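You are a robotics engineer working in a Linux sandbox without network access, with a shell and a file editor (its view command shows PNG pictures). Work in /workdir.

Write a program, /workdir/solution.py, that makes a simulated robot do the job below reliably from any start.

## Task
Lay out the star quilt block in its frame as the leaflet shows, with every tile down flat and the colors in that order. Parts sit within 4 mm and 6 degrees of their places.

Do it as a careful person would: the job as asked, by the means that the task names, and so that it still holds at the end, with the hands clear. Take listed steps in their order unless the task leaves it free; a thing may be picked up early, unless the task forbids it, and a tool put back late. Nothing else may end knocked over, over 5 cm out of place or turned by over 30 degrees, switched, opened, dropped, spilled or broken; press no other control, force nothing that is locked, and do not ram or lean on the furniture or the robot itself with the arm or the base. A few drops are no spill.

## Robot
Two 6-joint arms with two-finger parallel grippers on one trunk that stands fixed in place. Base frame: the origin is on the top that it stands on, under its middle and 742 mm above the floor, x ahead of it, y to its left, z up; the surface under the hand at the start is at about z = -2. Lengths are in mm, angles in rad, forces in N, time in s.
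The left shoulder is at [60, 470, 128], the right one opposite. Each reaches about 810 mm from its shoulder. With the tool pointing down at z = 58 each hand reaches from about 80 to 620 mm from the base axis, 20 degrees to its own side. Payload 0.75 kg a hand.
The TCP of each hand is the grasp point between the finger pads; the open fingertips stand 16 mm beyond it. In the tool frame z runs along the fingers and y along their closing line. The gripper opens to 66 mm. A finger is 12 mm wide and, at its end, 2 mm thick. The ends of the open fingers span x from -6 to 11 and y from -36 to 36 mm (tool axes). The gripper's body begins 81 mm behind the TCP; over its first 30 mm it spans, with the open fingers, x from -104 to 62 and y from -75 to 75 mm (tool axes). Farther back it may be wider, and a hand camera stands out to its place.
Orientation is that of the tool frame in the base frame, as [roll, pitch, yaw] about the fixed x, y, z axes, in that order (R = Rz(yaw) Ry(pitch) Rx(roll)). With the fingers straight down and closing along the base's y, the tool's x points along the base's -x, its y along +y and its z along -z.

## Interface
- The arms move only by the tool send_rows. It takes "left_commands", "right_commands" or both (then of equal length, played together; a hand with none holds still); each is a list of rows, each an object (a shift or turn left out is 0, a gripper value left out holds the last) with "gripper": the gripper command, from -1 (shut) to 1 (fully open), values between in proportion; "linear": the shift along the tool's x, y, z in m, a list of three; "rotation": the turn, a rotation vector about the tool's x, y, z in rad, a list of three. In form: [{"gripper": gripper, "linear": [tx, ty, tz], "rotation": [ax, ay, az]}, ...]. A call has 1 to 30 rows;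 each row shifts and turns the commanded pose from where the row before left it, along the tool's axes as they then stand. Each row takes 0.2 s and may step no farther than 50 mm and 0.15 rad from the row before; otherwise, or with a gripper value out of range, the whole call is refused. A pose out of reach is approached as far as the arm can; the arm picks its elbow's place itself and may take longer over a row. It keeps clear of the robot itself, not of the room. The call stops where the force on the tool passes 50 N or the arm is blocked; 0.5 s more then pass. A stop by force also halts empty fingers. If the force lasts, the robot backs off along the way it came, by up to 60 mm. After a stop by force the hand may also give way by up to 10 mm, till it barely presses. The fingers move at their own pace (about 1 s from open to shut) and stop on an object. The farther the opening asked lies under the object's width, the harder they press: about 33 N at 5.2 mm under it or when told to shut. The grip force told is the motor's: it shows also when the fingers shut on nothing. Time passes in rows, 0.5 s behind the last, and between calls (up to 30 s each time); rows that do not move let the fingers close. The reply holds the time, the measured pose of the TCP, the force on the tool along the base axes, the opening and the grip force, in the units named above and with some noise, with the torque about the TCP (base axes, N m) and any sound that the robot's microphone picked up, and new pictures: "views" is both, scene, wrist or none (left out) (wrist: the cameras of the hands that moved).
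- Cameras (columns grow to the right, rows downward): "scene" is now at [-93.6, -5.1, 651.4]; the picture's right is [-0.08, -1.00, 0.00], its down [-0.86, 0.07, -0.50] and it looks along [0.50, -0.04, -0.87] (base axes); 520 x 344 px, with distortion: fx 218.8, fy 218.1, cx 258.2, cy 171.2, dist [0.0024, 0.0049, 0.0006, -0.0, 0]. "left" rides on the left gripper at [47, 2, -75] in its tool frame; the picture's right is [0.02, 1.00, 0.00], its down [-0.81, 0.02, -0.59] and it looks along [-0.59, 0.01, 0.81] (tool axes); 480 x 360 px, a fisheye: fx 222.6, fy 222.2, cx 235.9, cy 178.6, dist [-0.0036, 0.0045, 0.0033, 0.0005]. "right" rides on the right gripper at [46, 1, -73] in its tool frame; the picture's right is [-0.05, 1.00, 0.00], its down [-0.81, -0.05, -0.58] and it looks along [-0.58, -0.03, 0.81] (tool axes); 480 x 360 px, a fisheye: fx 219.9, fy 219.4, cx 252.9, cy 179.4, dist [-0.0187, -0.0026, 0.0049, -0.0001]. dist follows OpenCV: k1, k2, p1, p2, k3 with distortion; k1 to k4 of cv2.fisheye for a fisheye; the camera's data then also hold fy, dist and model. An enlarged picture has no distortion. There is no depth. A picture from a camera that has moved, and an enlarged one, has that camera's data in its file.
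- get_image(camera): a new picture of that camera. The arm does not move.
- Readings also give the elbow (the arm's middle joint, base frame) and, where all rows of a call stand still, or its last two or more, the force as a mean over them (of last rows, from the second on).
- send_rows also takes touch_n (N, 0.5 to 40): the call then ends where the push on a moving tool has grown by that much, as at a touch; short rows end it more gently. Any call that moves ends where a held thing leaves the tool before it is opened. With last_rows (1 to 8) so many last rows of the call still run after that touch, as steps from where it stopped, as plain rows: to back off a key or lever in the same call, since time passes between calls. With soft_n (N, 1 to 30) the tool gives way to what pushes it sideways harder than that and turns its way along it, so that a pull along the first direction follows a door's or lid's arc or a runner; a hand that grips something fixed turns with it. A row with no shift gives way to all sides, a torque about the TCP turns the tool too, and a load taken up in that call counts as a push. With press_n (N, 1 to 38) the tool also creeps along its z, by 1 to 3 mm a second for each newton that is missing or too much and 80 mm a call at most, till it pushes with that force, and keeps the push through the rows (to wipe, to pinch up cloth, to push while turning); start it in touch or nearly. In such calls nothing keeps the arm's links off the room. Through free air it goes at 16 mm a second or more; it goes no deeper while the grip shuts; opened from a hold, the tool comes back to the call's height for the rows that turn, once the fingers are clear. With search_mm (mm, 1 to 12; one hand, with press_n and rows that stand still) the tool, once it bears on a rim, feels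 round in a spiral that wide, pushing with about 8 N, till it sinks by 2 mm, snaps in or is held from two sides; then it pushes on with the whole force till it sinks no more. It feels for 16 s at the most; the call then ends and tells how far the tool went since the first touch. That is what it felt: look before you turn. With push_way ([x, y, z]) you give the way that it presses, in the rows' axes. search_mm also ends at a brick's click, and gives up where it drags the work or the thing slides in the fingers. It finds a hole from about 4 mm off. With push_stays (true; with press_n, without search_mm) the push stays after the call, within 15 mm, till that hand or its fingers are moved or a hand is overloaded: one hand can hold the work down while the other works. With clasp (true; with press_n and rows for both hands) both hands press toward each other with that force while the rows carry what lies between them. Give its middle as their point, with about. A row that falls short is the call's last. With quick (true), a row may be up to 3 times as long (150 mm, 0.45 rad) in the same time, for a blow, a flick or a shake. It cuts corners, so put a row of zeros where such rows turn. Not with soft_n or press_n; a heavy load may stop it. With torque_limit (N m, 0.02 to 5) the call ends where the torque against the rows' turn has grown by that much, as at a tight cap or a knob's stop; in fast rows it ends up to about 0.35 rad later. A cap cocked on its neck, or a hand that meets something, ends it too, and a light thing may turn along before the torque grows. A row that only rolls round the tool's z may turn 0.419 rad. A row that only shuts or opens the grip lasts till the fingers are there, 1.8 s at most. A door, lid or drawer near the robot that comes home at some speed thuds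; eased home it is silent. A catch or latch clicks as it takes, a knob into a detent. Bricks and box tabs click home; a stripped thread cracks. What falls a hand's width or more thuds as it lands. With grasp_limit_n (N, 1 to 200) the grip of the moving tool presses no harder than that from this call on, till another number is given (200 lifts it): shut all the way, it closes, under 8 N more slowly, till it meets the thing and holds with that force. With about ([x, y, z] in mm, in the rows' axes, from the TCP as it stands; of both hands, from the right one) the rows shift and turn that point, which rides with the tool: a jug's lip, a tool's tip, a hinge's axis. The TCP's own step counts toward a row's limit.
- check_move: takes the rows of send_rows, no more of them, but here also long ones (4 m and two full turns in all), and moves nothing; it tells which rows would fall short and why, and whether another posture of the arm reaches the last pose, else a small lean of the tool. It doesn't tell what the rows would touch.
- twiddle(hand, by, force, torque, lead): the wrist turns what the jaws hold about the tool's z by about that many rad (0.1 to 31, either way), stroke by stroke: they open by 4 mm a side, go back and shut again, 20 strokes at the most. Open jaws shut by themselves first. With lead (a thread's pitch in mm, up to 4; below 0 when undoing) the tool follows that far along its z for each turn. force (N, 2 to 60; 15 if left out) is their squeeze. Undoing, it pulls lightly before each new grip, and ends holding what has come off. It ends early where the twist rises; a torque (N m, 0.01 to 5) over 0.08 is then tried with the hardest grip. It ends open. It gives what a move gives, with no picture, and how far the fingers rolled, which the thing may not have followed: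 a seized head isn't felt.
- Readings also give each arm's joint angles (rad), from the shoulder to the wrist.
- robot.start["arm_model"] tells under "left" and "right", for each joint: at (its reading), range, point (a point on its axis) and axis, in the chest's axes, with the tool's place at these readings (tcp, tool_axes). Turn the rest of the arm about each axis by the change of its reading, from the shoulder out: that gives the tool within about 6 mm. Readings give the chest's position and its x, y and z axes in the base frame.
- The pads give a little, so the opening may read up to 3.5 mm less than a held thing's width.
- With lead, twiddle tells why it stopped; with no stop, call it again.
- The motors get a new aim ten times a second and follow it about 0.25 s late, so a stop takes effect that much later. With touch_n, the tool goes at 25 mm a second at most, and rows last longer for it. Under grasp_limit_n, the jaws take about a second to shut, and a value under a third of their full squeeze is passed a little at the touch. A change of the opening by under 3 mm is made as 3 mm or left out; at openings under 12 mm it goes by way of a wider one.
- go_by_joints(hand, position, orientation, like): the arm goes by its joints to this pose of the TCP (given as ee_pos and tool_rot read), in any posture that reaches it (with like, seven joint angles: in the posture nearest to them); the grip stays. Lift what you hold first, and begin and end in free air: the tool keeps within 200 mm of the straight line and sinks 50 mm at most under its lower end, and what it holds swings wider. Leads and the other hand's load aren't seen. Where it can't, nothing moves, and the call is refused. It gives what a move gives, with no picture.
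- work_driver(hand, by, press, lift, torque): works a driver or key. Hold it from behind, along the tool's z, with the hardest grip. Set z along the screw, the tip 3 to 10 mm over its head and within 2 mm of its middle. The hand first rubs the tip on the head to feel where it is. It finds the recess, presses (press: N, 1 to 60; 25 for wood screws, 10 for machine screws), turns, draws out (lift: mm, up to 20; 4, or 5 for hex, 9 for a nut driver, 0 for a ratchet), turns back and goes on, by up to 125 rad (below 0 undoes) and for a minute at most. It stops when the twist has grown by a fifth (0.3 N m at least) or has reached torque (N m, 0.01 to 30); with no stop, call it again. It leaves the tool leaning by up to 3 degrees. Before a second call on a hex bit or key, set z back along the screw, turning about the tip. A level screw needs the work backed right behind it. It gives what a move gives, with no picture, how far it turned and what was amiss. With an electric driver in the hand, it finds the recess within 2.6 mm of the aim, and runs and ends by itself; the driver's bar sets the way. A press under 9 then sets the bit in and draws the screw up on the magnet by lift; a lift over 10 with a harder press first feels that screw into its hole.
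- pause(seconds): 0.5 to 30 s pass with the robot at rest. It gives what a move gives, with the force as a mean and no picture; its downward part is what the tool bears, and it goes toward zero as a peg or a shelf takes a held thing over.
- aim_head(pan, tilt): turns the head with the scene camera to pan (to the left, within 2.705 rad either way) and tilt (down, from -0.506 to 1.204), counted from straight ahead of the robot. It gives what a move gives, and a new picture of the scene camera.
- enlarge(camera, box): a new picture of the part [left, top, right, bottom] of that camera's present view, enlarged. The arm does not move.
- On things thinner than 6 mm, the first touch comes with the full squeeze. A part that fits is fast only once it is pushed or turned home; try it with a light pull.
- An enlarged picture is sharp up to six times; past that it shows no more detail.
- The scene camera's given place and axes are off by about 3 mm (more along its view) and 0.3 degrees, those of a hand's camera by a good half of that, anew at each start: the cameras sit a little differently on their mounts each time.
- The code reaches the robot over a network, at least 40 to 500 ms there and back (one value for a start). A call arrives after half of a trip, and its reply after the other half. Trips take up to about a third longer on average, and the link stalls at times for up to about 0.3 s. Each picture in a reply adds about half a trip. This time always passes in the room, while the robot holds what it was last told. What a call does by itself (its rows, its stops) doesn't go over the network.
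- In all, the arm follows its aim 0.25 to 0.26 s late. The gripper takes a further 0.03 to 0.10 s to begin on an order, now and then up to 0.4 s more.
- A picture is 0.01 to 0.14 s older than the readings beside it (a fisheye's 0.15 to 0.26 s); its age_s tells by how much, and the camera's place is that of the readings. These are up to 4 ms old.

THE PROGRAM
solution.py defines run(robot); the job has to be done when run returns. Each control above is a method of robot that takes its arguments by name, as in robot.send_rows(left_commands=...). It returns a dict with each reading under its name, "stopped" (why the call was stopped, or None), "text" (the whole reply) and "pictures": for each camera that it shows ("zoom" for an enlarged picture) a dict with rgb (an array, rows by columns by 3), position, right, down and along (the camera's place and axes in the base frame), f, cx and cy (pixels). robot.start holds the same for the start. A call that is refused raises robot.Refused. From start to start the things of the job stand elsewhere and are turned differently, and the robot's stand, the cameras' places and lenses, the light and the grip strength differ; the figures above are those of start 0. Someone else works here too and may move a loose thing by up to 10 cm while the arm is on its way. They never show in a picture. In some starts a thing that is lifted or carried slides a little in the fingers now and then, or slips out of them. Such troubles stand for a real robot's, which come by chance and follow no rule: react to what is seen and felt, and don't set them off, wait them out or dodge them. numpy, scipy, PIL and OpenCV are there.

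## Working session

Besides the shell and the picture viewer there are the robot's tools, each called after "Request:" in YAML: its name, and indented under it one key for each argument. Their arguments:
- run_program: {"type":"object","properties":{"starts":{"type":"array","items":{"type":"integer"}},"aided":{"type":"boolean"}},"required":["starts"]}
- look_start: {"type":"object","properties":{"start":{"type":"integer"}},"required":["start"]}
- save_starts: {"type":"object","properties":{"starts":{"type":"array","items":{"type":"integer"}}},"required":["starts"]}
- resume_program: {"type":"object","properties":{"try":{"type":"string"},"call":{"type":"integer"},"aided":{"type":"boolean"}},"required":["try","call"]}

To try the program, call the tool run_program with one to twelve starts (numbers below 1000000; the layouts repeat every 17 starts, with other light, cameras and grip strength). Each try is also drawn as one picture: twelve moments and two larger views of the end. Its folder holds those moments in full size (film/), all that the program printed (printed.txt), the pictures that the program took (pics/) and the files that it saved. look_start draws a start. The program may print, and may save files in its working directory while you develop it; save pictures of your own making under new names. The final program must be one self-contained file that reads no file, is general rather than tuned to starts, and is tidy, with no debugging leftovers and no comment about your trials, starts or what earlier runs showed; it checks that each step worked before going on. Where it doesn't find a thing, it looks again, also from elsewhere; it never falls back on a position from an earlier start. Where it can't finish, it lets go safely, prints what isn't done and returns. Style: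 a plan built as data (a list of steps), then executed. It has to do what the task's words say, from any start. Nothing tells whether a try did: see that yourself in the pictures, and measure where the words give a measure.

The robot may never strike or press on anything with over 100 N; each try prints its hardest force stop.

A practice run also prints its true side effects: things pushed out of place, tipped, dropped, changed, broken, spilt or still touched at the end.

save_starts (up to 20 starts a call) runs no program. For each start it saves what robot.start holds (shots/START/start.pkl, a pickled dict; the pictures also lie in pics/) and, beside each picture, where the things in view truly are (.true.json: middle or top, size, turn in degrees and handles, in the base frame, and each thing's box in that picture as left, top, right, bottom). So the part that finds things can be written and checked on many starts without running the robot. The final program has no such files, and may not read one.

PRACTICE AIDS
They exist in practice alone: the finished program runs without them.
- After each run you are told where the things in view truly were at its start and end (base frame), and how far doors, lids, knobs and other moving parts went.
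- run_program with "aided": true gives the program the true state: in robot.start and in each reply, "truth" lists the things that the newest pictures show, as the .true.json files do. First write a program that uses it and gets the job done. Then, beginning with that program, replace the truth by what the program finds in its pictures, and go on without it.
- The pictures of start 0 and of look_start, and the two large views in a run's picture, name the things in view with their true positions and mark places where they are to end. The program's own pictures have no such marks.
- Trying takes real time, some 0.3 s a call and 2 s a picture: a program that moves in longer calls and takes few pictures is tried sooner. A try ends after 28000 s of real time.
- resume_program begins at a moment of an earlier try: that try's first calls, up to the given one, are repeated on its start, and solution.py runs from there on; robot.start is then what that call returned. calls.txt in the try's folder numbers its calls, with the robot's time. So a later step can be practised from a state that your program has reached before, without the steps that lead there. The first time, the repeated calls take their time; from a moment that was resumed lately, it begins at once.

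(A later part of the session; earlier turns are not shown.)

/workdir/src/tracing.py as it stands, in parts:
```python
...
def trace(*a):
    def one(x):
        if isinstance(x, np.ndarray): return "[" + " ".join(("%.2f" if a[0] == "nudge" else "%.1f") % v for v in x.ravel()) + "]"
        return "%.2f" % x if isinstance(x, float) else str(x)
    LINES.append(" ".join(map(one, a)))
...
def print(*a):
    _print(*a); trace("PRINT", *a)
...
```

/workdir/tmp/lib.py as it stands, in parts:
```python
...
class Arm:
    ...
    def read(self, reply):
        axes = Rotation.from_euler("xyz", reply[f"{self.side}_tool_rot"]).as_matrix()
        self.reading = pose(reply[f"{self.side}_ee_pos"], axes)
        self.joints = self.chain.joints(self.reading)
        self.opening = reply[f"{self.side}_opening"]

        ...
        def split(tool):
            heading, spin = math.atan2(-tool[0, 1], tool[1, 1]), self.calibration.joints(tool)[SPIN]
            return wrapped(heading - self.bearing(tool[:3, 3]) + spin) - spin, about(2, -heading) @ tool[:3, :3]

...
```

Request:
run_program:
  starts: [14,15,16,17,18,19,20,21,22,23,24,25]

```text
start 14: the program ran to its end; ended at 1054 s after 629 calls; force stops 0; side effects: none; picture: runs/018_start14/film.png
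truly, at the start (base frame, mm): diamond tile middle [390.0, 342.0, 17.0], turned 143.0 degrees; diamond tile middle [158.0, 203.0, 11.0], turned 172.0 degrees; diamond tile middle [499.0, -103.0, 17.0], turned -169.0 degrees; diamond tile middle [139.0, -97.0, 7.0], turned -152.0 degrees; diamond tile middle [295.0, 284.0, 17.0], turned -75.0 degrees; diamond tile middle [470.0, 314.0, 17.0], turned 100.0 degrees; diamond tile middle [522.0, 89.0, 17.0], turned -65.0 degrees; diamond tile middle [369.0, -135.0, 17.0], turned 177.0 degrees; triangle tile middle [257.0, 523.0, 14.0], turned 84.0 degrees; triangle tile middle [437.0, 446.0, 17.0], turned 64.0 degrees; triangle tile middle [470.0, -255.0, 17.0], turned -3.0 degrees; triangle tile middle [602.0, -159.0, 7.0], turned -76.0 degrees; square tile middle [209.0, 395.0, 17.0], turned -114.0 degrees; square tile middle [456.0, 521.0, 17.0], turned 1.0 degrees; square tile middle [311.0, -251.0, 17.0], turned 12.0 degrees; square tile middle [596.0, -314.0, 15.0], turned -179.0 degrees
truly, at the end (base frame, mm): diamond tile middle [337.0, 143.0, 27.0], turned -63.0 degrees; diamond tile middle [421.0, 76.0, 27.0], turned -16.0 degrees; diamond tile middle [315.0, 65.0, 27.0], turned -152.0 degrees; diamond tile middle [382.0, 148.0, 27.0], turned 74.0 degrees; diamond tile middle [394.0, 42.0, 27.0], turned 118.0 degrees; diamond tile middle [309.0, 109.0, 27.0], turned 163.0 degrees; diamond tile middle [417.0, 121.0, 27.0], turned -152.0 degrees; diamond tile middle [349.0, 39.0, 27.0], turned -106.0 degrees; triangle tile middle [355.0, 177.0, 27.0], turned -174.0 degrees; triangle tile middle [449.0, 102.0, 27.0], turned 96.0 degrees; triangle tile middle [281.0, 84.0, 27.0], turned -84.0 degrees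; triangle tile middle [374.0, 9.0, 27.0], turned 6.0 degrees; square tile middle [282.0, 160.0, 27.0], turned -174.0 degrees; square tile middle [432.0, 176.0, 27.0], turned -84.0 degrees; square tile middle [298.0, 10.0, 27.0], turned -174.0 degrees; square tile middle [448.0, 26.0, 27.0], turned -84.0 degrees
real 1520 s, cpu 52 s, {'===': 16, 'RETRY': 1, 'nudge': 170, 'STOP': 0}

start 15: the program ran to its end; ended at 961 s after 576 calls; force stops 0; side effects: none; picture: runs/018_start15/film.png
truly, at the start (base frame, mm): diamond tile middle [332.0, -298.0, 16.0], turned 113.0 degrees; diamond tile middle [174.0, -111.0, 6.0], turned 155.0 degrees; diamond tile middle [382.0, 128.0, 16.0], turned -98.0 degrees; diamond tile middle [210.0, -324.0, 11.0], turned -101.0 degrees; diamond tile middle [405.0, -341.0, 16.0], turned 124.0 degrees; diamond tile middle [508.0, 110.0, 16.0], turned 145.0 degrees; diamond tile middle [489.0, -302.0, 16.0], turned 59.0 degrees; diamond tile middle [437.0, 97.0, 16.0], turned 97.0 degrees; triangle tile middle [372.0, 254.0, 16.0], turned 35.0 degrees; triangle tile middle [458.0, 329.0, 13.0], turned -110.0 degrees; triangle tile middle [352.0, -456.0, 16.0], turned 161.0 degrees; triangle tile middle [414.0, -487.0, 16.0], turned 75.0 degrees; square tile middle [181.0, 306.0, 6.0], turned -24.0 degrees; square tile middle [580.0, 284.0, 16.0], turned -45.0 degrees; square tile middle [249.0, -501.0, 16.0], turned 169.0 degrees; square tile middle [531.0, -501.0, 16.0], turned 167.0 degrees
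truly, at the end (base frame, mm): diamond tile middle [404.0, -153.0, 25.0], turned -72.0 degrees; diamond tile middle [436.0, -126.0, 25.0], turned -27.0 degrees; diamond tile middle [335.0, -117.0, 25.0], turned 17.0 degrees; diamond tile middle [362.0, -150.0, 25.0], turned -117.0 degrees; diamond tile middle [371.0, -48.0, 25.0], turned 108.0 degrees; diamond tile middle [339.0, -75.0, 25.0], turned 152.0 degrees; diamond tile middle [439.0, -83.0, 25.0], turned -162.0 degrees; diamond tile middle [413.0, -52.0, 25.0], turned 63.0 degrees; triangle tile middle [307.0, -93.0, 25.0], turned -95.0 degrees; triangle tile middle [394.0, -21.0, 25.0], turned 175.0 degrees; triangle tile middle [467.0, -107.0, 25.0], turned 85.0 degrees; triangle tile middle [380.0, -180.0, 25.0], turned -5.0 degrees; square tile middle [464.0, -36.0, 25.0], turned 176.0 degrees; square tile middle [322.0, -23.0, 25.0], turned -95.0 degrees; square tile middle [310.0, -166.0, 25.0], turned 175.0 degrees; square tile middle [452.0, -178.0, 25.0], turned 175.0 degrees
real 1383 s, cpu 53 s, {'===': 16, 'RETRY': 0, 'nudge': 130, 'STOP': 0}

start 16: the program ran to its end; ended at 975 s after 592 calls; force stops 0; side effects: none; picture: runs/018_start16/film.png
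truly, at the start (base frame, mm): diamond tile middle [451.0, 228.0, 16.0], turned -51.0 degrees; diamond tile middle [286.0, 193.0, 16.0], turned 62.0 degrees; diamond tile middle [561.0, -206.0, 16.0], turned 98.0 degrees; diamond tile middle [238.0, -203.0, 6.0], turned 117.0 degrees; diamond tile middle [380.0, 228.0, 16.0], turned -35.0 degrees; diamond tile middle [437.0, -233.0, 16.0], turned 39.0 degrees; diamond tile middle [363.0, -209.0, 16.0], turned 61.0 degrees; diamond tile middle [514.0, 222.0, 16.0], turned -73.0 degrees; triangle tile middle [385.0, 377.0, 16.0], turned -123.0 degrees; triangle tile middle [442.0, 428.0, 16.0], turned 31.0 degrees; triangle tile middle [362.0, -292.0, 16.0], turned -45.0 degrees; triangle tile middle [401.0, -414.0, 16.0], turned -164.0 degrees; square tile middle [240.0, 443.0, 11.0], turned 52.0 degrees; square tile middle [531.0, 335.0, 16.0], turned -114.0 degrees; square tile middle [302.0, -357.0, 16.0], turned 3.0 degrees; square tile middle [546.0, -411.0, 16.0], turned 41.0 degrees
truly, at the end (base frame, mm): diamond tile middle [377.0, 64.0, 26.0], turned -67.0 degrees; diamond tile middle [345.0, 34.0, 26.0], turned -23.0 degrees; diamond tile middle [453.0, 32.0, 26.0], turned -157.0 degrees; diamond tile middle [375.0, -44.0, 26.0], turned 68.0 degrees; diamond tile middle [420.0, -43.0, 26.0], turned 112.0 degrees; diamond tile middle [452.0, -11.0, 26.0], turned -23.0 degrees; diamond tile middle [345.0, -12.0, 26.0], turned 23.0 degrees; diamond tile middle [421.0, 64.0, 26.0], turned -112.0 degrees; triangle tile middle [483.0, 10.0, 26.0], turned 90.0 degrees; triangle tile middle [398.0, 95.0, 26.0], turned -180.0 degrees; triangle tile middle [314.0, 11.0, 26.0], turned -90.0 degrees; triangle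 tile middle [399.0, -74.0, 26.0], turned 0.0 degrees; square tile middle [323.0, 86.0, 26.0], turned 90.0 degrees; square tile middle [474.0, 86.0, 26.0], turned 0.0 degrees; square tile middle [474.0, -65.0, 26.0], turned -90.0 degrees; square tile middle [323.0, -65.0, 26.0], turned 90.0 degrees
real 1439 s, cpu 52 s, {'===': 16, 'RETRY': 0, 'nudge': 147, 'STOP': 0}

start 17: the program ran to its end; ended at 1087 s after 606 calls; force stops 0; side effects: none; picture: runs/018_start17/film.png
truly, at the start (base frame, mm): diamond tile middle [378.0, -192.0, 19.0], turned -8.0 degrees; diamond tile middle [181.0, 148.0, 19.0], turned -175.0 degrees; diamond tile middle [380.0, 175.0, 19.0], turned 104.0 degrees; diamond tile middle [87.0, -215.0, 10.0], turned -50.0 degrees; diamond tile middle [447.0, -250.0, 19.0], turned -116.0 degrees; diamond tile middle [431.0, 171.0, 19.0], turned -119.0 degrees; diamond tile middle [305.0, 181.0, 19.0], turned -84.0 degrees; diamond tile middle [286.0, -247.0, 19.0], turned 171.0 degrees; triangle tile middle [311.0, 300.0, 19.0], turned -79.0 degrees; triangle tile middle [272.0, 431.0, 10.0], turned 5.0 degrees; triangle tile middle [297.0, -333.0, 19.0], turned 109.0 degrees; triangle tile middle [361.0, -341.0, 19.0], turned -77.0 degrees; square tile middle [105.0, 254.0, 10.0], turned 171.0 degrees; square tile middle [432.0, 307.0, 19.0], turned 47.0 degrees; square tile middle [206.0, -468.0, 10.0], turned -14.0 degrees; square tile middle [507.0, -401.0, 16.0], turned -53.0 degrees
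truly, at the end (base frame, mm): diamond tile middle [291.0, 29.0, 28.0], turned 113.0 degrees; diamond tile middle [264.0, 1.0, 28.0], turned -22.0 degrees; diamond tile middle [262.0, -39.0, 28.0], turned 23.0 degrees; diamond tile middle [291.0, -69.0, 28.0], turned 68.0 degrees; diamond tile middle [331.0, -69.0, 28.0], turned 113.0 degrees; diamond tile middle [360.0, -38.0, 28.0], turned 158.0 degrees; diamond tile middle [360.0, 2.0, 28.0], turned -157.0 degrees; diamond tile middle [332.0, 29.0, 28.0], turned 68.0 degrees; triangle tile middle [389.0, -18.0, 28.0], turned 90.0 degrees; triangle tile middle [310.0, 58.0, 28.0], turned -180.0 degrees; triangle tile middle [311.0, -97.0, 28.0], turned 0.0 degrees; triangle tile middle [235.0, -20.0, 28.0], turned -89.0 degrees; square tile middle [380.0, 50.0, 28.0], turned 90.0 degrees; square tile middle [242.0, 49.0, 28.0], turned 1.0 degrees; square tile middle [381.0, -88.0, 28.0], turned -90.0 degrees; square tile middle [243.0, -89.0, 28.0], turned -180.0 degrees
real 1514 s, cpu 52 s, {'===': 16, 'RETRY': 1, 'nudge': 156, 'STOP': 0}

start 18: the program ran to its end; ended at 1082 s after 668 calls; force stops 0; side effects: none; picture: runs/018_start18/film.png
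truly, at the start (base frame, mm): diamond tile middle [324.0, 211.0, 17.0], turned 90.0 degrees; diamond tile middle [191.0, 9.0, 12.0], turned 96.0 degrees; diamond tile middle [416.0, -196.0, 17.0], turned -46.0 degrees; diamond tile middle [108.0, -166.0, 7.0], turned 77.0 degrees; diamond tile middle [281.0, 429.0, 7.0], turned 165.0 degrees; diamond tile middle [485.0, -202.0, 17.0], turned 113.0 degrees; diamond tile middle [316.0, -209.0, 17.0], turned -164.0 degrees; diamond tile middle [466.0, 218.0, 17.0], turned -65.0 degrees; triangle tile middle [318.0, 327.0, 17.0], turned -30.0 degrees; triangle tile middle [387.0, 387.0, 17.0], turned -90.0 degrees; triangle tile middle [319.0, -353.0, 17.0], turned 150.0 degrees; triangle tile middle [327.0, -468.0, 7.0], turned -157.0 degrees; square tile middle [54.0, 269.0, 7.0], turned -35.0 degrees; square tile middle [478.0, 417.0, 12.0], turned 88.0 degrees; square tile middle [260.0, -358.0, 17.0], turned -165.0 degrees; square tile middle [502.0, -368.0, 17.0], turned -148.0 degrees
truly, at the end (base frame, mm): diamond tile middle [322.0, 35.0, 27.0], turned 113.0 degrees; diamond tile middle [292.0, 4.0, 27.0], turned 159.0 degrees; diamond tile middle [400.0, 7.0, 27.0], turned -155.0 degrees; diamond tile middle [326.0, -69.0, 27.0], turned -110.0 degrees; diamond tile middle [370.0, -69.0, 27.0], turned -66.0 degrees; diamond tile middle [400.0, -37.0, 27.0], turned 159.0 degrees; diamond tile middle [293.0, -39.0, 27.0], turned 24.0 degrees; diamond tile middle [367.0, 38.0, 27.0], turned 69.0 degrees; triangle tile middle [344.0, 69.0, 27.0], turned -179.0 degrees; triangle tile middle [262.0, -18.0, 27.0], turned -88.0 degrees; triangle tile middle [431.0, -14.0, 27.0], turned 91.0 degrees; triangle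 tile middle [349.0, -100.0, 27.0], turned 2.0 degrees; square tile middle [269.0, 58.0, 27.0], turned 91.0 degrees; square tile middle [419.0, 61.0, 27.0], turned 1.0 degrees; square tile middle [423.0, -89.0, 27.0], turned 2.0 degrees; square tile middle [273.0, -93.0, 27.0], turned -88.0 degrees
Looking again, as the navy tile is not where it was seen.
real 1600 s, cpu 54 s, {'===': 17, 'RETRY': 3, 'nudge': 192, 'STOP': 0}

start 19: the program ran to its end; ended at 1005 s after 601 calls; force stops 0; side effects: none; picture: runs/018_start19/film.png
truly, at the start (base frame, mm): diamond tile middle [537.0, -279.0, 15.0], turned -81.0 degrees; diamond tile middle [133.0, 181.0, 5.0], turned 69.0 degrees; diamond tile middle [455.0, -274.0, 15.0], turned -86.0 degrees; diamond tile middle [253.0, -273.0, 11.0], turned -101.0 degrees; diamond tile middle [342.0, 153.0, 15.0], turned 28.0 degrees; diamond tile middle [494.0, 179.0, 15.0], turned -105.0 degrees; diamond tile middle [332.0, -320.0, 15.0], turned 97.0 degrees; diamond tile middle [430.0, 140.0, 15.0], turned -71.0 degrees; triangle tile middle [357.0, 290.0, 15.0], turned -180.0 degrees; triangle tile middle [309.0, 386.0, 5.0], turned 10.0 degrees; triangle tile middle [403.0, -430.0, 15.0], turned -38.0 degrees; triangle tile middle [544.0, -503.0, 8.0], turned 144.0 degrees; square tile middle [145.0, 296.0, 5.0], turned -100.0 degrees; square tile middle [445.0, 244.0, 15.0], turned -25.0 degrees; square tile middle [319.0, -507.0, 11.0], turned 88.0 degrees; square tile middle [534.0, -408.0, 15.0], turned 72.0 degrees
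truly, at the end (base frame, mm): diamond tile middle [411.0, -114.0, 25.0], turned -63.0 degrees; diamond tile middle [439.0, -82.0, 25.0], turned -18.0 degrees; diamond tile middle [437.0, -39.0, 25.0], turned 27.0 degrees; diamond tile middle [370.0, -116.0, 25.0], turned 72.0 degrees; diamond tile middle [362.0, -14.0, 25.0], turned -63.0 degrees; diamond tile middle [335.0, -46.0, 25.0], turned 162.0 degrees; diamond tile middle [338.0, -89.0, 25.0], turned 27.0 degrees; diamond tile middle [405.0, -12.0, 25.0], turned -108.0 degrees; triangle tile middle [307.0, -70.0, 25.0], turned -86.0 degrees; triangle tile middle [380.0, 16.0, 25.0], turned -176.0 degrees; triangle tile middle [467.0, -59.0, 25.0], turned 94.0 degrees; triangle tile middle [392.0, -144.0, 25.0], turned 4.0 degrees; square tile middle [310.0, 3.0, 25.0], turned 4.0 degrees; square tile middle [453.0, 13.0, 25.0], turned 4.0 degrees; square tile middle [320.0, -141.0, 25.0], turned 4.0 degrees; square tile middle [463.0, -131.0, 25.0], turned 94.0 degrees
real 1456 s, cpu 54 s, {'===': 16, 'RETRY': 0, 'nudge': 145, 'STOP': 0}

start 20: the program ran to its end; ended at 1046 s after 638 calls; force stops 0; side effects: none; picture: runs/018_start20/film.png
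truly, at the start (base frame, mm): diamond tile middle [569.0, -175.0, 19.0], turned -90.0 degrees; diamond tile middle [337.0, 322.0, 19.0], turned 89.0 degrees; diamond tile middle [463.0, -190.0, 19.0], turned 177.0 degrees; diamond tile middle [239.0, -188.0, 14.0], turned 90.0 degrees; diamond tile middle [276.0, 243.0, 19.0], turned 126.0 degrees; diamond tile middle [514.0, 264.0, 19.0], turned 150.0 degrees; diamond tile middle [366.0, -160.0, 19.0], turned -80.0 degrees; diamond tile middle [424.0, 245.0, 19.0], turned -98.0 degrees; triangle tile middle [362.0, 483.0, 9.0], turned 6.0 degrees; triangle tile middle [481.0, 491.0, 9.0], turned -7.0 degrees; triangle tile middle [358.0, -279.0, 19.0], turned 127.0 degrees; triangle tile middle [445.0, -329.0, 19.0], turned -122.0 degrees; square tile middle [230.0, 404.0, 16.0], turned 121.0 degrees; square tile middle [441.0, 368.0, 19.0], turned 15.0 degrees; square tile middle [288.0, -387.0, 19.0], turned -143.0 degrees; square tile middle [589.0, -400.0, 15.0], turned -168.0 degrees
truly, at the end (base frame, mm): diamond tile middle [417.0, -19.0, 29.0], turned -66.0 degrees; diamond tile middle [448.0, 13.0, 29.0], turned 159.0 degrees; diamond tile middle [341.0, 10.0, 29.0], turned -156.0 degrees; diamond tile middle [372.0, -20.0, 29.0], turned -112.0 degrees; diamond tile middle [370.0, 88.0, 29.0], turned -66.0 degrees; diamond tile middle [340.0, 55.0, 29.0], turned -21.0 degrees; diamond tile middle [447.0, 57.0, 29.0], turned -156.0 degrees; diamond tile middle [415.0, 88.0, 29.0], turned -111.0 degrees; triangle tile middle [392.0, 118.0, 29.0], turned -179.0 degrees; triangle tile middle [478.0, 35.0, 29.0], turned 91.0 degrees; triangle tile middle [309.0, 32.0, 29.0], turned -89.0 degrees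; triangle tile middle [395.0, -51.0, 29.0], turned 1.0 degrees; square tile middle [317.0, 108.0, 29.0], turned -179.0 degrees; square tile middle [468.0, 111.0, 29.0], turned -89.0 degrees; square tile middle [471.0, -40.0, 29.0], turned 1.0 degrees; square tile middle [320.0, -43.0, 29.0], turned 1.0 degrees
real 1510 s, cpu 49 s, {'===': 17, 'RETRY': 0, 'nudge': 173, 'STOP': 0}

start 21: the program ran to its end; ended at 1058 s after 598 calls; force stops 0; side effects: none; picture: runs/018_start21/film.png
truly, at the start (base frame, mm): diamond tile middle [514.0, -134.0, 14.0], turned -88.0 degrees; diamond tile middle [457.0, 164.0, 14.0], turned 41.0 degrees; diamond tile middle [263.0, 264.0, 14.0], turned 142.0 degrees; diamond tile middle [201.0, -206.0, 11.0], turned 50.0 degrees; diamond tile middle [304.0, -229.0, 14.0], turned 90.0 degrees; diamond tile middle [454.0, -240.0, 14.0], turned 109.0 degrees; diamond tile middle [376.0, 178.0, 14.0], turned -119.0 degrees; diamond tile middle [516.0, 158.0, 14.0], turned 82.0 degrees; triangle tile middle [391.0, 261.0, 14.0], turned 160.0 degrees; triangle tile middle [456.0, 382.0, 11.0], turned -90.0 degrees; triangle tile middle [323.0, -368.0, 14.0], turned -21.0 degrees; triangle tile middle [290.0, -476.0, 5.0], turned 142.0 degrees; square tile middle [270.0, 424.0, 5.0], turned -53.0 degrees; square tile middle [549.0, 368.0, 12.0], turned 41.0 degrees; square tile middle [231.0, -361.0, 14.0], turned -90.0 degrees; square tile middle [408.0, -361.0, 14.0], turned -79.0 degrees
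truly, at the end (base frame, mm): diamond tile middle [349.0, 28.0, 25.0], turned -73.0 degrees; diamond tile middle [315.0, -1.0, 25.0], turned 152.0 degrees; diamond tile middle [311.0, -45.0, 25.0], turned -162.0 degrees; diamond tile middle [340.0, -80.0, 25.0], turned -117.0 degrees; diamond tile middle [385.0, -84.0, 25.0], turned -73.0 degrees; diamond tile middle [418.0, -54.0, 25.0], turned 153.0 degrees; diamond tile middle [423.0, -11.0, 25.0], turned 17.0 degrees; diamond tile middle [394.0, 23.0, 25.0], turned 62.0 degrees; triangle tile middle [282.0, -20.0, 25.0], turned -95.0 degrees; triangle tile middle [373.0, 58.0, 25.0], turned 175.0 degrees; triangle tile middle [359.0, -113.0, 25.0], turned -5.0 degrees; triangle tile middle [452.0, -35.0, 25.0], turned 85.0 degrees; square tile middle [298.0, 55.0, 25.0], turned -5.0 degrees; square tile middle [450.0, 42.0, 25.0], turned -95.0 degrees; square tile middle [285.0, -97.0, 25.0], turned 175.0 degrees; square tile middle [437.0, -110.0, 25.0], turned 175.0 degrees
Looking again, as the square tile is not where it was seen.
real 1516 s, cpu 56 s, {'===': 17, 'RETRY': 0, 'nudge': 118, 'STOP': 0}

start 22: the program ran to its end; ended at 956 s after 604 calls; force stops 0; side effects: none; picture: runs/018_start22/film.png
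truly, at the start (base frame, mm): diamond tile middle [391.0, -311.0, 13.0], turned -135.0 degrees; diamond tile middle [212.0, 329.0, 4.0], turned -101.0 degrees; diamond tile middle [523.0, -112.0, 13.0], turned 85.0 degrees; diamond tile middle [104.0, -203.0, 4.0], turned 166.0 degrees; diamond tile middle [501.0, 42.0, 13.0], turned 103.0 degrees; diamond tile middle [425.0, 72.0, 13.0], turned 92.0 degrees; diamond tile middle [305.0, -355.0, 13.0], turned -110.0 degrees; diamond tile middle [313.0, 99.0, 13.0], turned -115.0 degrees; triangle tile middle [392.0, 273.0, 13.0], turned 94.0 degrees; triangle tile middle [473.0, 305.0, 6.0], turned 80.0 degrees; triangle tile middle [291.0, -498.0, 13.0], turned 71.0 degrees; triangle tile middle [370.0, -479.0, 13.0], turned 87.0 degrees; square tile middle [288.0, 221.0, 13.0], turned 111.0 degrees; square tile middle [521.0, 200.0, 13.0], turned 77.0 degrees; square tile middle [156.0, -105.0, 4.0], turned 161.0 degrees; square tile middle [467.0, -517.0, 13.0], turned 72.0 degrees
truly, at the end (base frame, mm): diamond tile middle [375.0, -180.0, 24.0], turned -75.0 degrees; diamond tile middle [313.0, -96.0, 24.0], turned -31.0 degrees; diamond tile middle [304.0, -138.0, 24.0], turned 15.0 degrees; diamond tile middle [331.0, -174.0, 24.0], turned -120.0 degrees; diamond tile middle [346.0, -68.0, 24.0], turned 105.0 degrees; diamond tile middle [409.0, -151.0, 24.0], turned -30.0 degrees; diamond tile middle [416.0, -108.0, 24.0], turned 14.0 degrees; diamond tile middle [390.0, -73.0, 24.0], turned -120.0 degrees; triangle tile middle [371.0, -40.0, 24.0], turned 172.0 degrees; triangle tile middle [277.0, -112.0, 24.0], turned -98.0 degrees; triangle tile middle [349.0, -207.0, 24.0], turned -8.0 degrees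; triangle tile middle [443.0, -135.0, 24.0], turned 82.0 degrees; square tile middle [296.0, -39.0, 24.0], turned -8.0 degrees; square tile middle [444.0, -59.0, 24.0], turned 82.0 degrees; square tile middle [276.0, -188.0, 24.0], turned 172.0 degrees; square tile middle [424.0, -208.0, 24.0], turned -98.0 degrees
Looking again, as the yellow tile is not where it was seen.
real 1388 s, cpu 56 s, {'===': 17, 'RETRY': 0, 'nudge': 143, 'STOP': 0}

start 23: the program ran to its end; ended at 1231 s after 584 calls; force stops 0; side effects: none; picture: runs/018_start23/film.png
truly, at the start (base frame, mm): diamond tile middle [526.0, -237.0, 18.0], turned 114.0 degrees; diamond tile middle [147.0, -12.0, 8.0], turned 129.0 degrees; diamond tile middle [430.0, 144.0, 18.0], turned 106.0 degrees; diamond tile middle [121.0, -277.0, 8.0], turned 31.0 degrees; diamond tile middle [402.0, -271.0, 18.0], turned 153.0 degrees; diamond tile middle [347.0, 145.0, 18.0], turned 44.0 degrees; diamond tile middle [256.0, 182.0, 18.0], turned 31.0 degrees; diamond tile middle [470.0, -252.0, 18.0], turned -55.0 degrees; triangle tile middle [244.0, 302.0, 18.0], turned -29.0 degrees; triangle tile middle [367.0, 270.0, 18.0], turned -13.0 degrees; triangle tile middle [423.0, -447.0, 18.0], turned 159.0 degrees; triangle tile middle [500.0, -386.0, 18.0], turned 94.0 degrees; square tile middle [119.0, 337.0, 8.0], turned 114.0 degrees; square tile middle [427.0, 375.0, 15.0], turned 47.0 degrees; square tile middle [363.0, -499.0, 14.0], turned 78.0 degrees; square tile middle [576.0, -408.0, 18.0], turned 48.0 degrees
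truly, at the end (base frame, mm): diamond tile middle [392.0, -109.0, 27.0], turned 125.0 degrees; diamond tile middle [414.0, -76.0, 27.0], turned -10.0 degrees; diamond tile middle [406.0, -37.0, 27.0], turned 34.0 degrees; diamond tile middle [352.0, -118.0, 27.0], turned -100.0 degrees; diamond tile middle [332.0, -23.0, 27.0], turned 125.0 degrees; diamond tile middle [311.0, -57.0, 27.0], turned -10.0 degrees; diamond tile middle [319.0, -95.0, 27.0], turned -145.0 degrees; diamond tile middle [371.0, -15.0, 27.0], turned 80.0 degrees; triangle tile middle [346.0, 8.0, 27.0], turned -167.0 degrees; triangle tile middle [288.0, -82.0, 27.0], turned -78.0 degrees; triangle tile middle [378.0, -141.0, 27.0], turned 12.0 degrees; triangle tile middle [437.0, -52.0, 27.0], turned 102.0 degrees; square tile middle [282.0, -13.0, 27.0], turned 12.0 degrees; square tile middle [415.0, 15.0, 27.0], turned -168.0 degrees; square tile middle [443.0, -118.0, 27.0], turned -78.0 degrees; square tile middle [310.0, -146.0, 27.0], turned 102.0 degrees
real 1670 s, cpu 49 s, {'===': 16, 'RETRY': 0, 'nudge': 133, 'STOP': 0}

start 24: the program ran to its end; ended at 968 s after 605 calls; force stops 0; side effects: none; picture: runs/018_start24/film.png
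truly, at the start (base frame, mm): diamond tile middle [394.0, -167.0, 18.0], turned -58.0 degrees; diamond tile middle [191.0, 261.0, 15.0], turned -12.0 degrees; diamond tile middle [486.0, 236.0, 18.0], turned 99.0 degrees; diamond tile middle [193.0, -168.0, 15.0], turned -125.0 degrees; diamond tile middle [305.0, 268.0, 18.0], turned 85.0 degrees; diamond tile middle [312.0, -149.0, 18.0], turned 147.0 degrees; diamond tile middle [458.0, -121.0, 18.0], turned 57.0 degrees; diamond tile middle [403.0, 303.0, 18.0], turned -53.0 degrees; triangle tile middle [312.0, 519.0, 8.0], turned 46.0 degrees; triangle tile middle [465.0, 396.0, 18.0], turned 28.0 degrees; triangle tile middle [508.0, -374.0, 8.0], turned 10.0 degrees; triangle tile middle [377.0, -378.0, 8.0], turned -1.0 degrees; square tile middle [201.0, 415.0, 15.0], turned -5.0 degrees; square tile middle [533.0, 506.0, 8.0], turned 106.0 degrees; square tile middle [198.0, -353.0, 15.0], turned 121.0 degrees; square tile middle [380.0, -306.0, 18.0], turned 169.0 degrees
truly, at the end (base frame, mm): diamond tile middle [364.0, 17.0, 27.0], turned -69.0 degrees; diamond tile middle [394.0, 45.0, 27.0], turned 156.0 degrees; diamond tile middle [395.0, 85.0, 27.0], turned 21.0 degrees; diamond tile middle [324.0, 18.0, 27.0], turned 66.0 degrees; diamond tile middle [326.0, 115.0, 27.0], turned 111.0 degrees; diamond tile middle [297.0, 86.0, 27.0], turned -23.0 degrees; diamond tile middle [297.0, 47.0, 27.0], turned -158.0 degrees; diamond tile middle [366.0, 114.0, 27.0], turned -114.0 degrees; triangle tile middle [422.0, 65.0, 27.0], turned 89.0 degrees; triangle tile middle [346.0, 142.0, 27.0], turned 179.0 degrees; triangle tile middle [344.0, -11.0, 27.0], turned -1.0 degrees; triangle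 tile middle [270.0, 67.0, 27.0], turned -91.0 degrees; square tile middle [279.0, 135.0, 27.0], turned -91.0 degrees; square tile middle [415.0, 133.0, 27.0], turned 89.0 degrees; square tile middle [412.0, -3.0, 27.0], turned -1.0 degrees; square tile middle [276.0, -1.0, 27.0], turned 89.0 degrees
real 1405 s, cpu 49 s, {'===': 16, 'RETRY': 0, 'nudge': 155, 'STOP': 0}

start 25: the program ran to its end; ended at 1047 s after 607 calls; force stops 0; side effects: none; picture: runs/018_start25/film.png
truly, at the start (base frame, mm): diamond tile middle [407.0, -156.0, 17.0], turned -83.0 degrees; diamond tile middle [302.0, 344.0, 17.0], turned -48.0 degrees; diamond tile middle [482.0, -182.0, 17.0], turned 116.0 degrees; diamond tile middle [110.0, -140.0, 8.0], turned 140.0 degrees; diamond tile middle [550.0, 94.0, 17.0], turned 88.0 degrees; diamond tile middle [389.0, 257.0, 17.0], turned 102.0 degrees; diamond tile middle [331.0, -165.0, 17.0], turned 117.0 degrees; diamond tile middle [476.0, 256.0, 17.0], turned 96.0 degrees; triangle tile middle [412.0, 426.0, 17.0], turned 48.0 degrees; triangle tile middle [502.0, 472.0, 11.0], turned 68.0 degrees; triangle tile middle [325.0, -290.0, 17.0], turned -80.0 degrees; triangle tile middle [384.0, -296.0, 17.0], turned 80.0 degrees; square tile middle [339.0, 457.0, 17.0], turned -161.0 degrees; square tile middle [630.0, 469.0, 8.0], turned -100.0 degrees; square tile middle [179.0, -366.0, 8.0], turned 143.0 degrees; square tile middle [467.0, -351.0, 17.0], turned 177.0 degrees
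truly, at the end (base frame, mm): diamond tile middle [401.0, -3.0, 28.0], turned -76.0 degrees; diamond tile middle [437.0, 25.0, 28.0], turned 150.0 degrees; diamond tile middle [444.0, 71.0, 28.0], turned -165.0 degrees; diamond tile middle [355.0, 4.0, 28.0], turned 59.0 degrees; diamond tile middle [370.0, 114.0, 28.0], turned 105.0 degrees; diamond tile middle [334.0, 87.0, 28.0], turned 149.0 degrees; diamond tile middle [327.0, 40.0, 28.0], turned 15.0 degrees; diamond tile middle [416.0, 108.0, 28.0], turned -121.0 degrees; triangle tile middle [473.0, 43.0, 28.0], turned 82.0 degrees; triangle tile middle [397.0, 143.0, 28.0], turned 172.0 degrees; triangle tile middle [372.0, -32.0, 28.0], turned -8.0 degrees; triangle tile middle [298.0, 68.0, 28.0], turned -98.0 degrees; square tile middle [474.0, 121.0, 28.0], turned -8.0 degrees; square tile middle [319.0, 144.0, 28.0], turned -98.0 degrees; square tile middle [296.0, -11.0, 28.0], turned -98.0 degrees; square tile middle [452.0, -33.0, 28.0], turned 82.0 degrees
real 1496 s, cpu 47 s, {'===': 16, 'RETRY': 0, 'nudge': 157, 'STOP': 0}
```

```bash
cd /workdir && cp solution.py tmp/sol_018.py && ls runs/018_start18 runs/018_start18/film && python3 sm.py '018_*'
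```

```text
runs/018_start18:
calls.txt
film
film.png
log.pkl
pics
printed.txt
solution.py
trace.txt

runs/018_start18/film:
00_0s.png
01_31s.png
02_80s.png
03_124s.png
04_180s.png
05_254s.png
06_327s.png
07_460s.png
08_639s.png
09_790s.png
10_929s.png
11_1082s.png
## 018_start14
squr c173 q0.76 s0.86 n7 SLID[-0.5, 0.2, -2.2, 0.2, -0.2, 0.1] g1:4.4/4.0 e2.7,3.3 h3:-0.4,0.7,1.0 -> -1.0 1.0 -0.0d
trir c281 q0.83 s0.84 n3 SLID[0.1, -0.2, -0.7, -0.1, -0.1, -4.2] g2:2.7/2.4 e2.6,3.5 h3:0.8,-0.4,0.9 -> 0.5 -0.2 -0.1d
trir c314 q0.95 s0.82 n2 SLID[-0.0, 0.1, 0.3, 0.4, -0.1, 5.3] g1:2.4/2.4 e0.7,5.2 h5:-0.0,0.8,1.7 -> -0.6 0.6 -0.1d
pinl c408 q0.86 s0.88 n2 SLID[0.3, -0.2, -4.0, -0.3, -0.3, -0.1] g11:1.4/1.2 e0.8,3.8 h5:0.7,-0.7,2.0 -> 0.3 -0.7 -0.1d
yell c578 q0.68 s0.72 n1 SLID[0.5, -0.1, 1.8, 6.1, 3.6, -0.4] g6:1.3/1.1 e0.7,5.2 h10:-0.9,-1.4,3.6 RETRY SLID[-0.9, 0.1, -2.5, -8.0, 2.3, -2.7] g4:1.3/1.1 e0.8,3.3 h2:0.4,-0.6,1.1 -> -0.1 -0.1 0.5d
## 018_start15
## 018_start16
squl c169 q0.79 s0.80 n1 SLID[0.0, 0.0, -0.5, -0.1, -0.1, 5.4] g1:4.4/3.2 e4.3,3.1 h9:-0.8,-0.7,1.1 -> -0.9 -0.7 0.0d
tril c310 q0.85 s0.66 n1 SLID[0.3, 0.6, -7.4, 4.4, -0.5, 0.4] g1:2.5/2.4 e1.1,2.2 h3:-0.7,-0.2,0.9 -> -0.7 0.0 0.0d
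## 018_start17
pinl c407 q0.81 s0.77 n1 SLID[0.3, -0.8, 1.7, -0.8, -0.2, 0.3] g3:1.3/1.2 e1.1,3.7 h1:0.1,0.0,1.4 -> 1.1 0.1 -0.4d
teal c501 q0.87 s0.67 n2 g2:1.2/0.8 e-0.8,7.7 RETRY g1:1.2/1.0 e0.6,3.8 h2:-0.4,0.5,2.0 -> -0.5 0.5 0.2d
yelr c567 q0.77 s0.70 n1 SLID[0.8, 0.1, 1.9, 3.2, 0.5, 0.4] g5:1.0/0.4 e0.5,2.9 h9:0.3,0.0,2.1 -> -0.0 -0.6 -0.1d
## 018_start18
trir c242 q0.88 s0.79 n2 SLID[-0.9, 0.9, -2.1, 0.7, 0.8, 0.3] g3:2.5/2.0 e2.4,3.7 h7:-1.0,0.6,1.2 -> -0.9 1.2 -0.2d
tril c278 q0.79 s0.80 n1 SLID[-0.4, 0.1, -3.0, 1.0, 2.1, 0.3] g4:2.5/2.2 e1.6,3.5 h3:0.4,0.3,1.1 -> 0.3 0.3 -0.4d
navl c373 q0.08 s0.00 PRINT Looking again, as the navy tile is not where it was seen. -> -87.8 503.5 -129.1d tilt19.3
yell c579 q0.74 s0.55 n8 SLID[-1.6, -0.1, -0.4, 5.1, -2.9, 0.1] g1:1.0/0.6 e-1.6,3.7 h10:0.7,-3.2,2.8 RETRY g4:1.0/0.5 e0.4,3.6 h10:-0.6,-0.0,2.4 RETRY SLID[0.7, -1.1, -4.5, -8.3, 1.4, 0.5] g5:1.0/0.8 e0.9,3.0 h10:0.9,-1.1,3.0 RETRY g3:1.0/0.8 e0.4,2.3 h1:-0.4,0.3,2.2 -> 0.1 -0.4 -0.1d
## 018_start19
pinl c390 q0.85 s0.85 n1 SLID[-0.3, -0.0, -5.7, 0.0, -0.5, 0.6] g3:1.6/1.4 e1.5,3.5 h5:0.4,0.4,1.6 -> 0.6 0.5 0.1d
## 018_start20
squl c81 q0.92 s0.80 n2 g1:4.5/4.3 e5.1,3.5 h10:1.3,-1.0,1.5 -> 3.6 -3.5 -1.2d
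## 018_start21
squr c80 q0.11 s0.00 PRINT Looking again, as the square tile is not where it was seen. -> 122.4 -263.2 16.5d tilt9.8
squr c111 q0.82 s0.89 n2 SLID[-0.1, 0.0, -0.2, 0.2, 0.0, 4.3] g1:4.5/6.0 e5.1,3.0 h2:0.1,-0.5,-0.7 -> -0.2 -0.3 0.1d
squr c171 q0.89 s0.87 n1 SLID[-0.2, 0.2, 2.2, 0.0, -0.6, -0.2] g1:4.5/3.7 e4.9,2.8 h4:-0.2,0.5,0.5 -> -0.5 0.7 -0.1d
navr c389 q0.93 s0.83 n1 SLID[0.1, -0.9, 2.1, -0.3, -0.3, 0.1] g1:2.3/2.0 e2.5,2.0 h4:-0.5,-0.5,0.1 -> -0.4 -0.4 0.0d
yelr c537 q0.59 s0.70 n2 SLID[-0.3, 1.3, 1.6, 0.1, 0.6, -0.3] g1:0.6/0.2 e-0.2,3.0 h1:-0.1,-0.5,0.8 -> -0.2 -0.1 0.3d
yell c565 q0.54 s0.68 n1 SLID[0.0, -0.2, -9.0, 0.3, 2.2, 0.1] g6:1.5/1.1 e1.2,3.4 h2:-0.3,0.3,1.6 -> 0.0 -0.8 -0.2d
## 018_start22
navl c373 q0.69 s0.81 n1 SLID[-0.3, -0.4, 1.9, -0.2, 0.9, -0.2] g7:2.6/2.2 e1.8,1.2 h3:-0.3,0.2,-0.6 -> -0.3 -0.2 -0.3d
pinl c408 q0.80 s0.85 n2 g1:1.2/0.9 e0.6,1.0 h2:0.3,-0.2,1.1 -> 3.5 -0.7 -0.0d
yelr c564 q0.01 s0.00 PRINT Looking again, as the yellow tile is not where it was seen. -> -19.4 144.5 3.5d tilt9.8
## 018_start23
squl c180 q0.92 s0.94 n1 SLID[-0.0, -0.1, -0.1, -0.4, -0.0, -5.4] g1:4.5/4.3 e2.7,1.2 h1:-0.3,0.3,0.4 -> -0.2 1.1 -0.2d
tril c247 q0.91 s0.84 n1 SLID[-0.0, 0.1, -5.5, 0.2, -0.1, -0.1] g1:2.4/2.3 e1.6,3.9 h3:-0.2,0.4,-0.1 -> 0.8 -0.1 -0.1d
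yelr c548 q0.71 s0.79 n2 SLID[-0.4, -0.5, 3.0, 1.5, -1.1, -0.8] g3:1.1/0.9 e0.6,3.1 h5:0.2,-0.7,1.0 -> -0.6 -0.9 0.6d
## 018_start24
navl c343 q0.95 s0.84 n3 SLID[-0.5, 2.0, -0.0, 0.3, 0.3, -0.4] g1:3.2/2.8 e2.3,3.9 h2:-0.7,0.2,1.6 -> -0.4 -0.1 -0.1d
## 018_start25
squr c155 q0.80 s0.82 n7 SLID[0.1, -0.0, -5.1, -0.2, 0.4, 0.3] g1:4.5/4.8 e4.1,2.6 h4:-0.6,0.4,1.7 -> -0.8 0.7 -0.1d
navl c382 q0.88 s0.83 n1 SLID[-0.1, -1.4, 1.6, -0.4, -0.2, 0.0] g3:2.5/2.5 e2.2,3.2 h4:0.1,-0.3,2.0 -> 0.1 -0.2 -0.0d
pinl c443 q0.89 s0.83 n2 SLID[-1.6, -0.5, 0.1, -0.0, 0.4, 0.0] g2:1.3/1.4 e1.4,1.8 h3:0.1,0.2,1.4 -> -0.1 0.2 -0.0d
tear c510 q0.81 s0.76 n1 SLID[0.2, 0.0, -0.3, 0.1, -0.1, 6.9] g1:1.0/0.7 e0.5,4.2 h1:0.1,-0.3,1.4 -> -0.0 -0.3 0.3d
yell c540 q0.74 s0.79 n1 SLID[-0.5, -0.0, 3.5, -2.0, 0.0, 0.0] g2:1.3/1.0 e0.4,4.4 h5:-0.6,-0.0,1.1 -> -0.9 0.1 -0.1d
yelr c572 q0.67 s0.69 n2 SLID[-0.1, -0.3, 1.4, -0.3, -3.7, 0.1] SLID[-0.1, 0.1, -0.3, 0.2, 3.5, -0.8] g2:1.4/1.1 e0.7,2.3 h8:0.3,-0.1,0.7 -> 0.4 0.4 -0.3d
```

View /workdir/runs/018_start18/film.png

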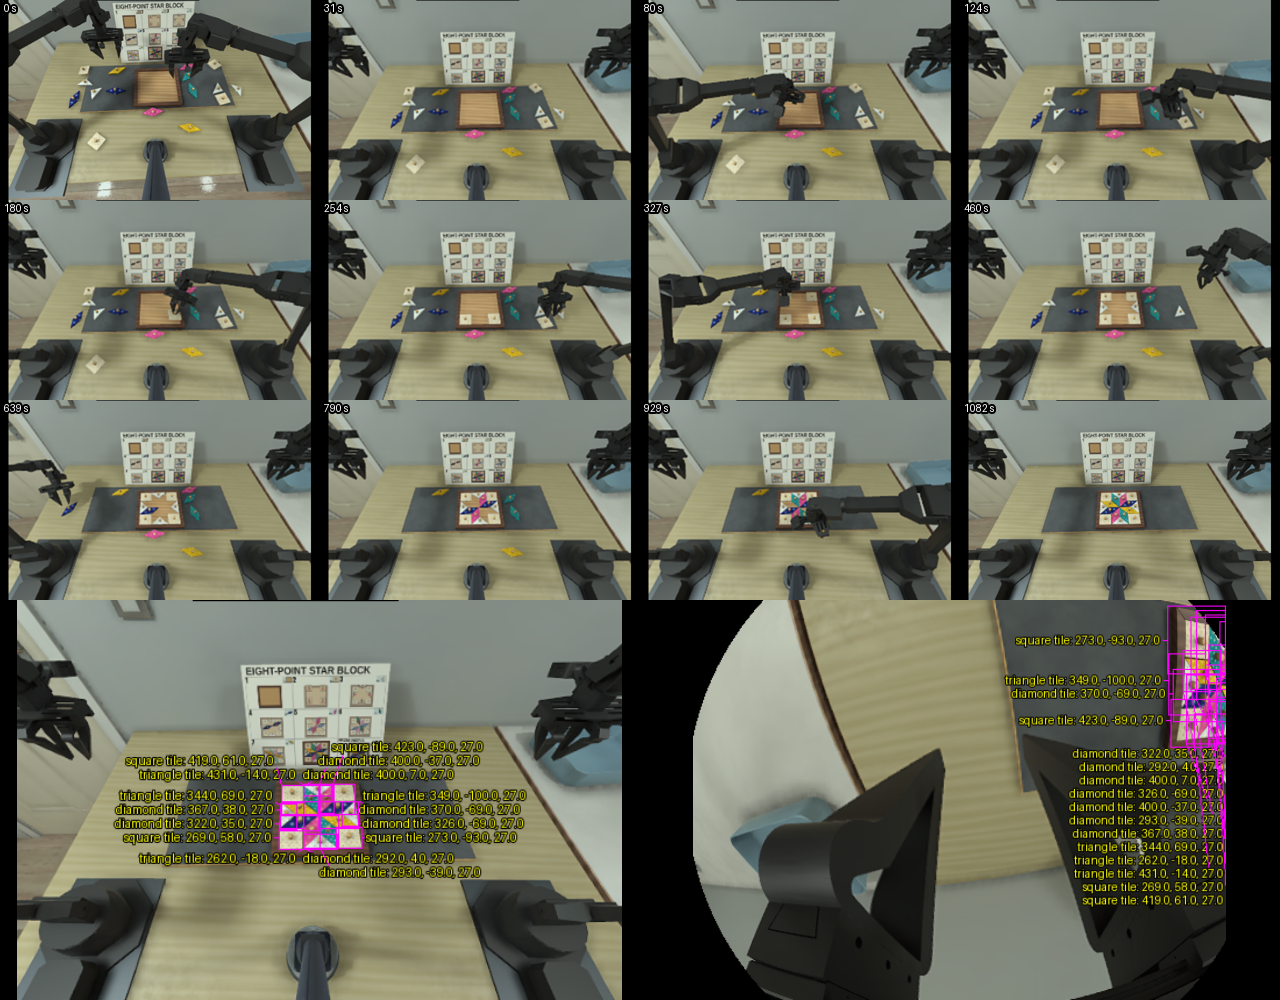

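```bash
cd /workdir && cat runs/018_start20/printed.txt; ls runs/018_start20/pics | sed 's/^[0-9]*_//' | sort | uniq -c; cat > mv.py <<'E'
import sys,glob
d=sorted(glob.glob('/workdir/runs/'+sys.argv[1]))[-1]
for m in open(d+'/trace.txt').read().split('=== MOVE')[1:]:
    if m.split('\n')[0].split()[-1] in sys.argv[2].split(','):
        skip=tuple(sys.argv[3].split(',')) if len(sys.argv)>3 else ('route','seen','travel')
        for l in m.split('\n'):
            if l.startswith('nudge'): l='n '+l[l.rindex('['):]
            if not l.startswith(skip): print(l)
E
python3 mv.py 018_start20 81; python3 mv.py 018_start22 408 route,travel | tail -22; grep 'seen pink' runs/018_start22/trace.txt
```

```text
real 1510 s, cpu 49 s, {'===': 17, 'RETRY': 0, 'nudge': 173, 'STOP': 0}
     49 left.json
     49 left.png
     47 right.json
     47 right.png
      2 scene.json
      2 scene.png
     47 zoom.json
     47 zoom.png
 square left [232.4 409.9 10.0] [319.4 111.1] 0.71 call 81
glide [1.4 -0.9 -0.2 -0.1 -0.4 0.1]
sight [0.5 -1.5 -0.7 0.0 -0.3 -0.1] 0.92 # 44
glide [1.7 -0.0 -0.7 0.1 -0.2 -0.1]
sight [0.1 0.3 -0.0 0.3 -0.0 0.0] 0.95 # 45
n [1.93 -0.10 -0.25 0.45 0.65 0.23]
n [0.46 -0.36 -0.91 0.69 1.18 -0.09]
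shut 11.90
glide [2.9 -1.1 0.7 -0.1 -0.3 -0.3]
hold [0.6 -0.4 0.1 0.0 -0.3 0.3] 0.93 11.90 # 46
hold [-0.0 -0.0 0.2 0.3 -0.1 0.0] 0.95 11.90 # 47
locate [0.2 0.5 0.1 -0.0 -0.0 -0.0] sd [0.4 0.4 0.6 0.2 0.2 0.1] 0.86 69 # 47
glide [0.1 0.3 -2.2 0.1 -0.1 0.2]
hold [-0.0 -0.0 0.2 0.1 0.0 -0.1] 0.96 11.90 # 48
locate [0.6 0.7 0.0 0.0 -0.0 -0.1] sd [0.3 0.3 0.5 0.2 0.2 0.1] 0.80 70 # 48
n [0.89 0.15 -1.04 0.22 0.20 -0.05]
gate 4.53 4.26 [9.2 8.9 8.7 9.0]
n [1.97 -0.72 0.15 0.39 0.19 -0.03]
entered 5.10 [3.5 3.0 2.8 3.3]
n [1.82 -0.92 -0.44 0.43 -0.21 0.09]
n [1.50 -1.04 -0.07 0.50 -0.13 0.05]
n [1.39 -1.24 0.74 0.39 -0.10 -0.11]
n [1.38 -1.16 0.40 0.63 0.03 0.19]
n [1.38 -1.16 0.60 0.63 0.03 0.19]
n [1.38 -1.16 0.80 0.63 0.03 0.19]
n [1.36 -1.18 0.98 0.67 0.07 0.06]
n [1.36 -1.18 1.18 0.67 0.07 0.06]
n [1.36 -1.18 1.38 0.67 0.07 0.06]
n [1.36 -1.18 1.58 0.67 0.07 0.06]
home [1.3 -1.0 1.5 0.7 0.1 0.1]
frame [0.1 0.0 0.0 0.0 0.0 -0.0] 0.92
RESULT square [3.6 -3.5 -0.0 0.0 0.0 -1.2]

locate [0.1 0.0 -0.3 0.1 0.0 0.0] sd [0.1 0.1 0.1 0.0 0.1 0.0] 0.88 596 # 111
n [-0.46 0.18 -1.23 -0.09 0.24 0.09]
gate 1.24 0.87 [8.9 8.8 8.5 8.6]
n [0.02 1.17 -2.32 0.31 0.17 0.06]
entered 0.56 [1.0 0.6 0.4 0.7]
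n [0.20 0.62 0.76 0.58 0.71 -0.05]
n [0.48 -0.28 -0.54 0.30 0.57 0.02]
home [0.3 -0.2 1.1 0.3 0.6 0.0]
frame [-0.1 0.2 0.0 0.0 0.0 -0.0] 0.97
seen square [-0.0 -0.0 0.0 0.0 0.0 -0.0] 0.81 # 112
seen square [0.0 0.0 0.0 0.0 0.0 0.0] 0.65 # 112
seen square [0.0 -0.0 0.0 0.0 0.0 -0.0] 0.85 # 112
seen square [-0.0 0.0 0.0 0.0 0.0 0.0] 0.71 # 112
seen triangle [0.0 -0.0 0.0 0.0 0.0 -0.0] 0.84 # 112
seen triangle [-0.0 0.0 0.0 0.0 0.0 0.0] 0.85 # 112
seen triangle [-0.4 -0.1 0.0 0.0 0.0 0.1] 0.85 # 112
seen triangle [-0.0 0.0 0.0 0.0 0.0 -0.0] 0.84 # 112
seen navy [-0.2 -1.4 0.0 0.0 0.0 0.3] 0.86 # 112
seen navy [-0.0 -0.0 0.0 0.0 0.0 -0.0] 0.86 # 112
seen pink [-3.0 -1.1 0.0 0.0 0.0 -0.1] 0.84 # 112
RESULT pink [3.5 -0.7 0.0 0.0 0.0 -0.0]

seen pink [-3.0 -1.1 0.0 0.0 0.0 -0.1] 0.84 # 112
seen pink [0.0 -0.0 0.0 0.0 0.0 0.6] 0.84 # 118
seen pink [0.0 0.1 0.0 0.0 0.0 -0.0] 0.62 # 118
seen pink [0.0 0.2 0.0 0.0 0.0 -0.4] 0.84 # 124
seen pink [-0.7 0.4 0.0 0.0 0.0 -0.1] 0.75 # 124
seen pink [0.1 0.2 0.0 0.0 0.0 0.0] 0.76 # 130
seen pink [-0.0 -0.2 0.0 0.0 0.0 0.0] 0.75 # 130
seen pink [0.0 -0.0 0.0 0.0 0.0 0.0] 0.73 # 136
seen pink [-0.0 0.0 0.0 0.0 0.0 -0.0] 0.75 # 136
seen pink [-0.0 -0.0 0.0 0.0 0.0 -0.0] 0.73 # 138
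seen pink [0.0 -0.0 0.0 0.0 0.0 -0.0] 0.77 # 138
seen pink [0.3 0.4 0.0 0.0 0.0 -0.6] 0.73 # 145
seen pink [-0.1 -0.4 0.0 0.0 0.0 0.4] 0.75 # 145
```

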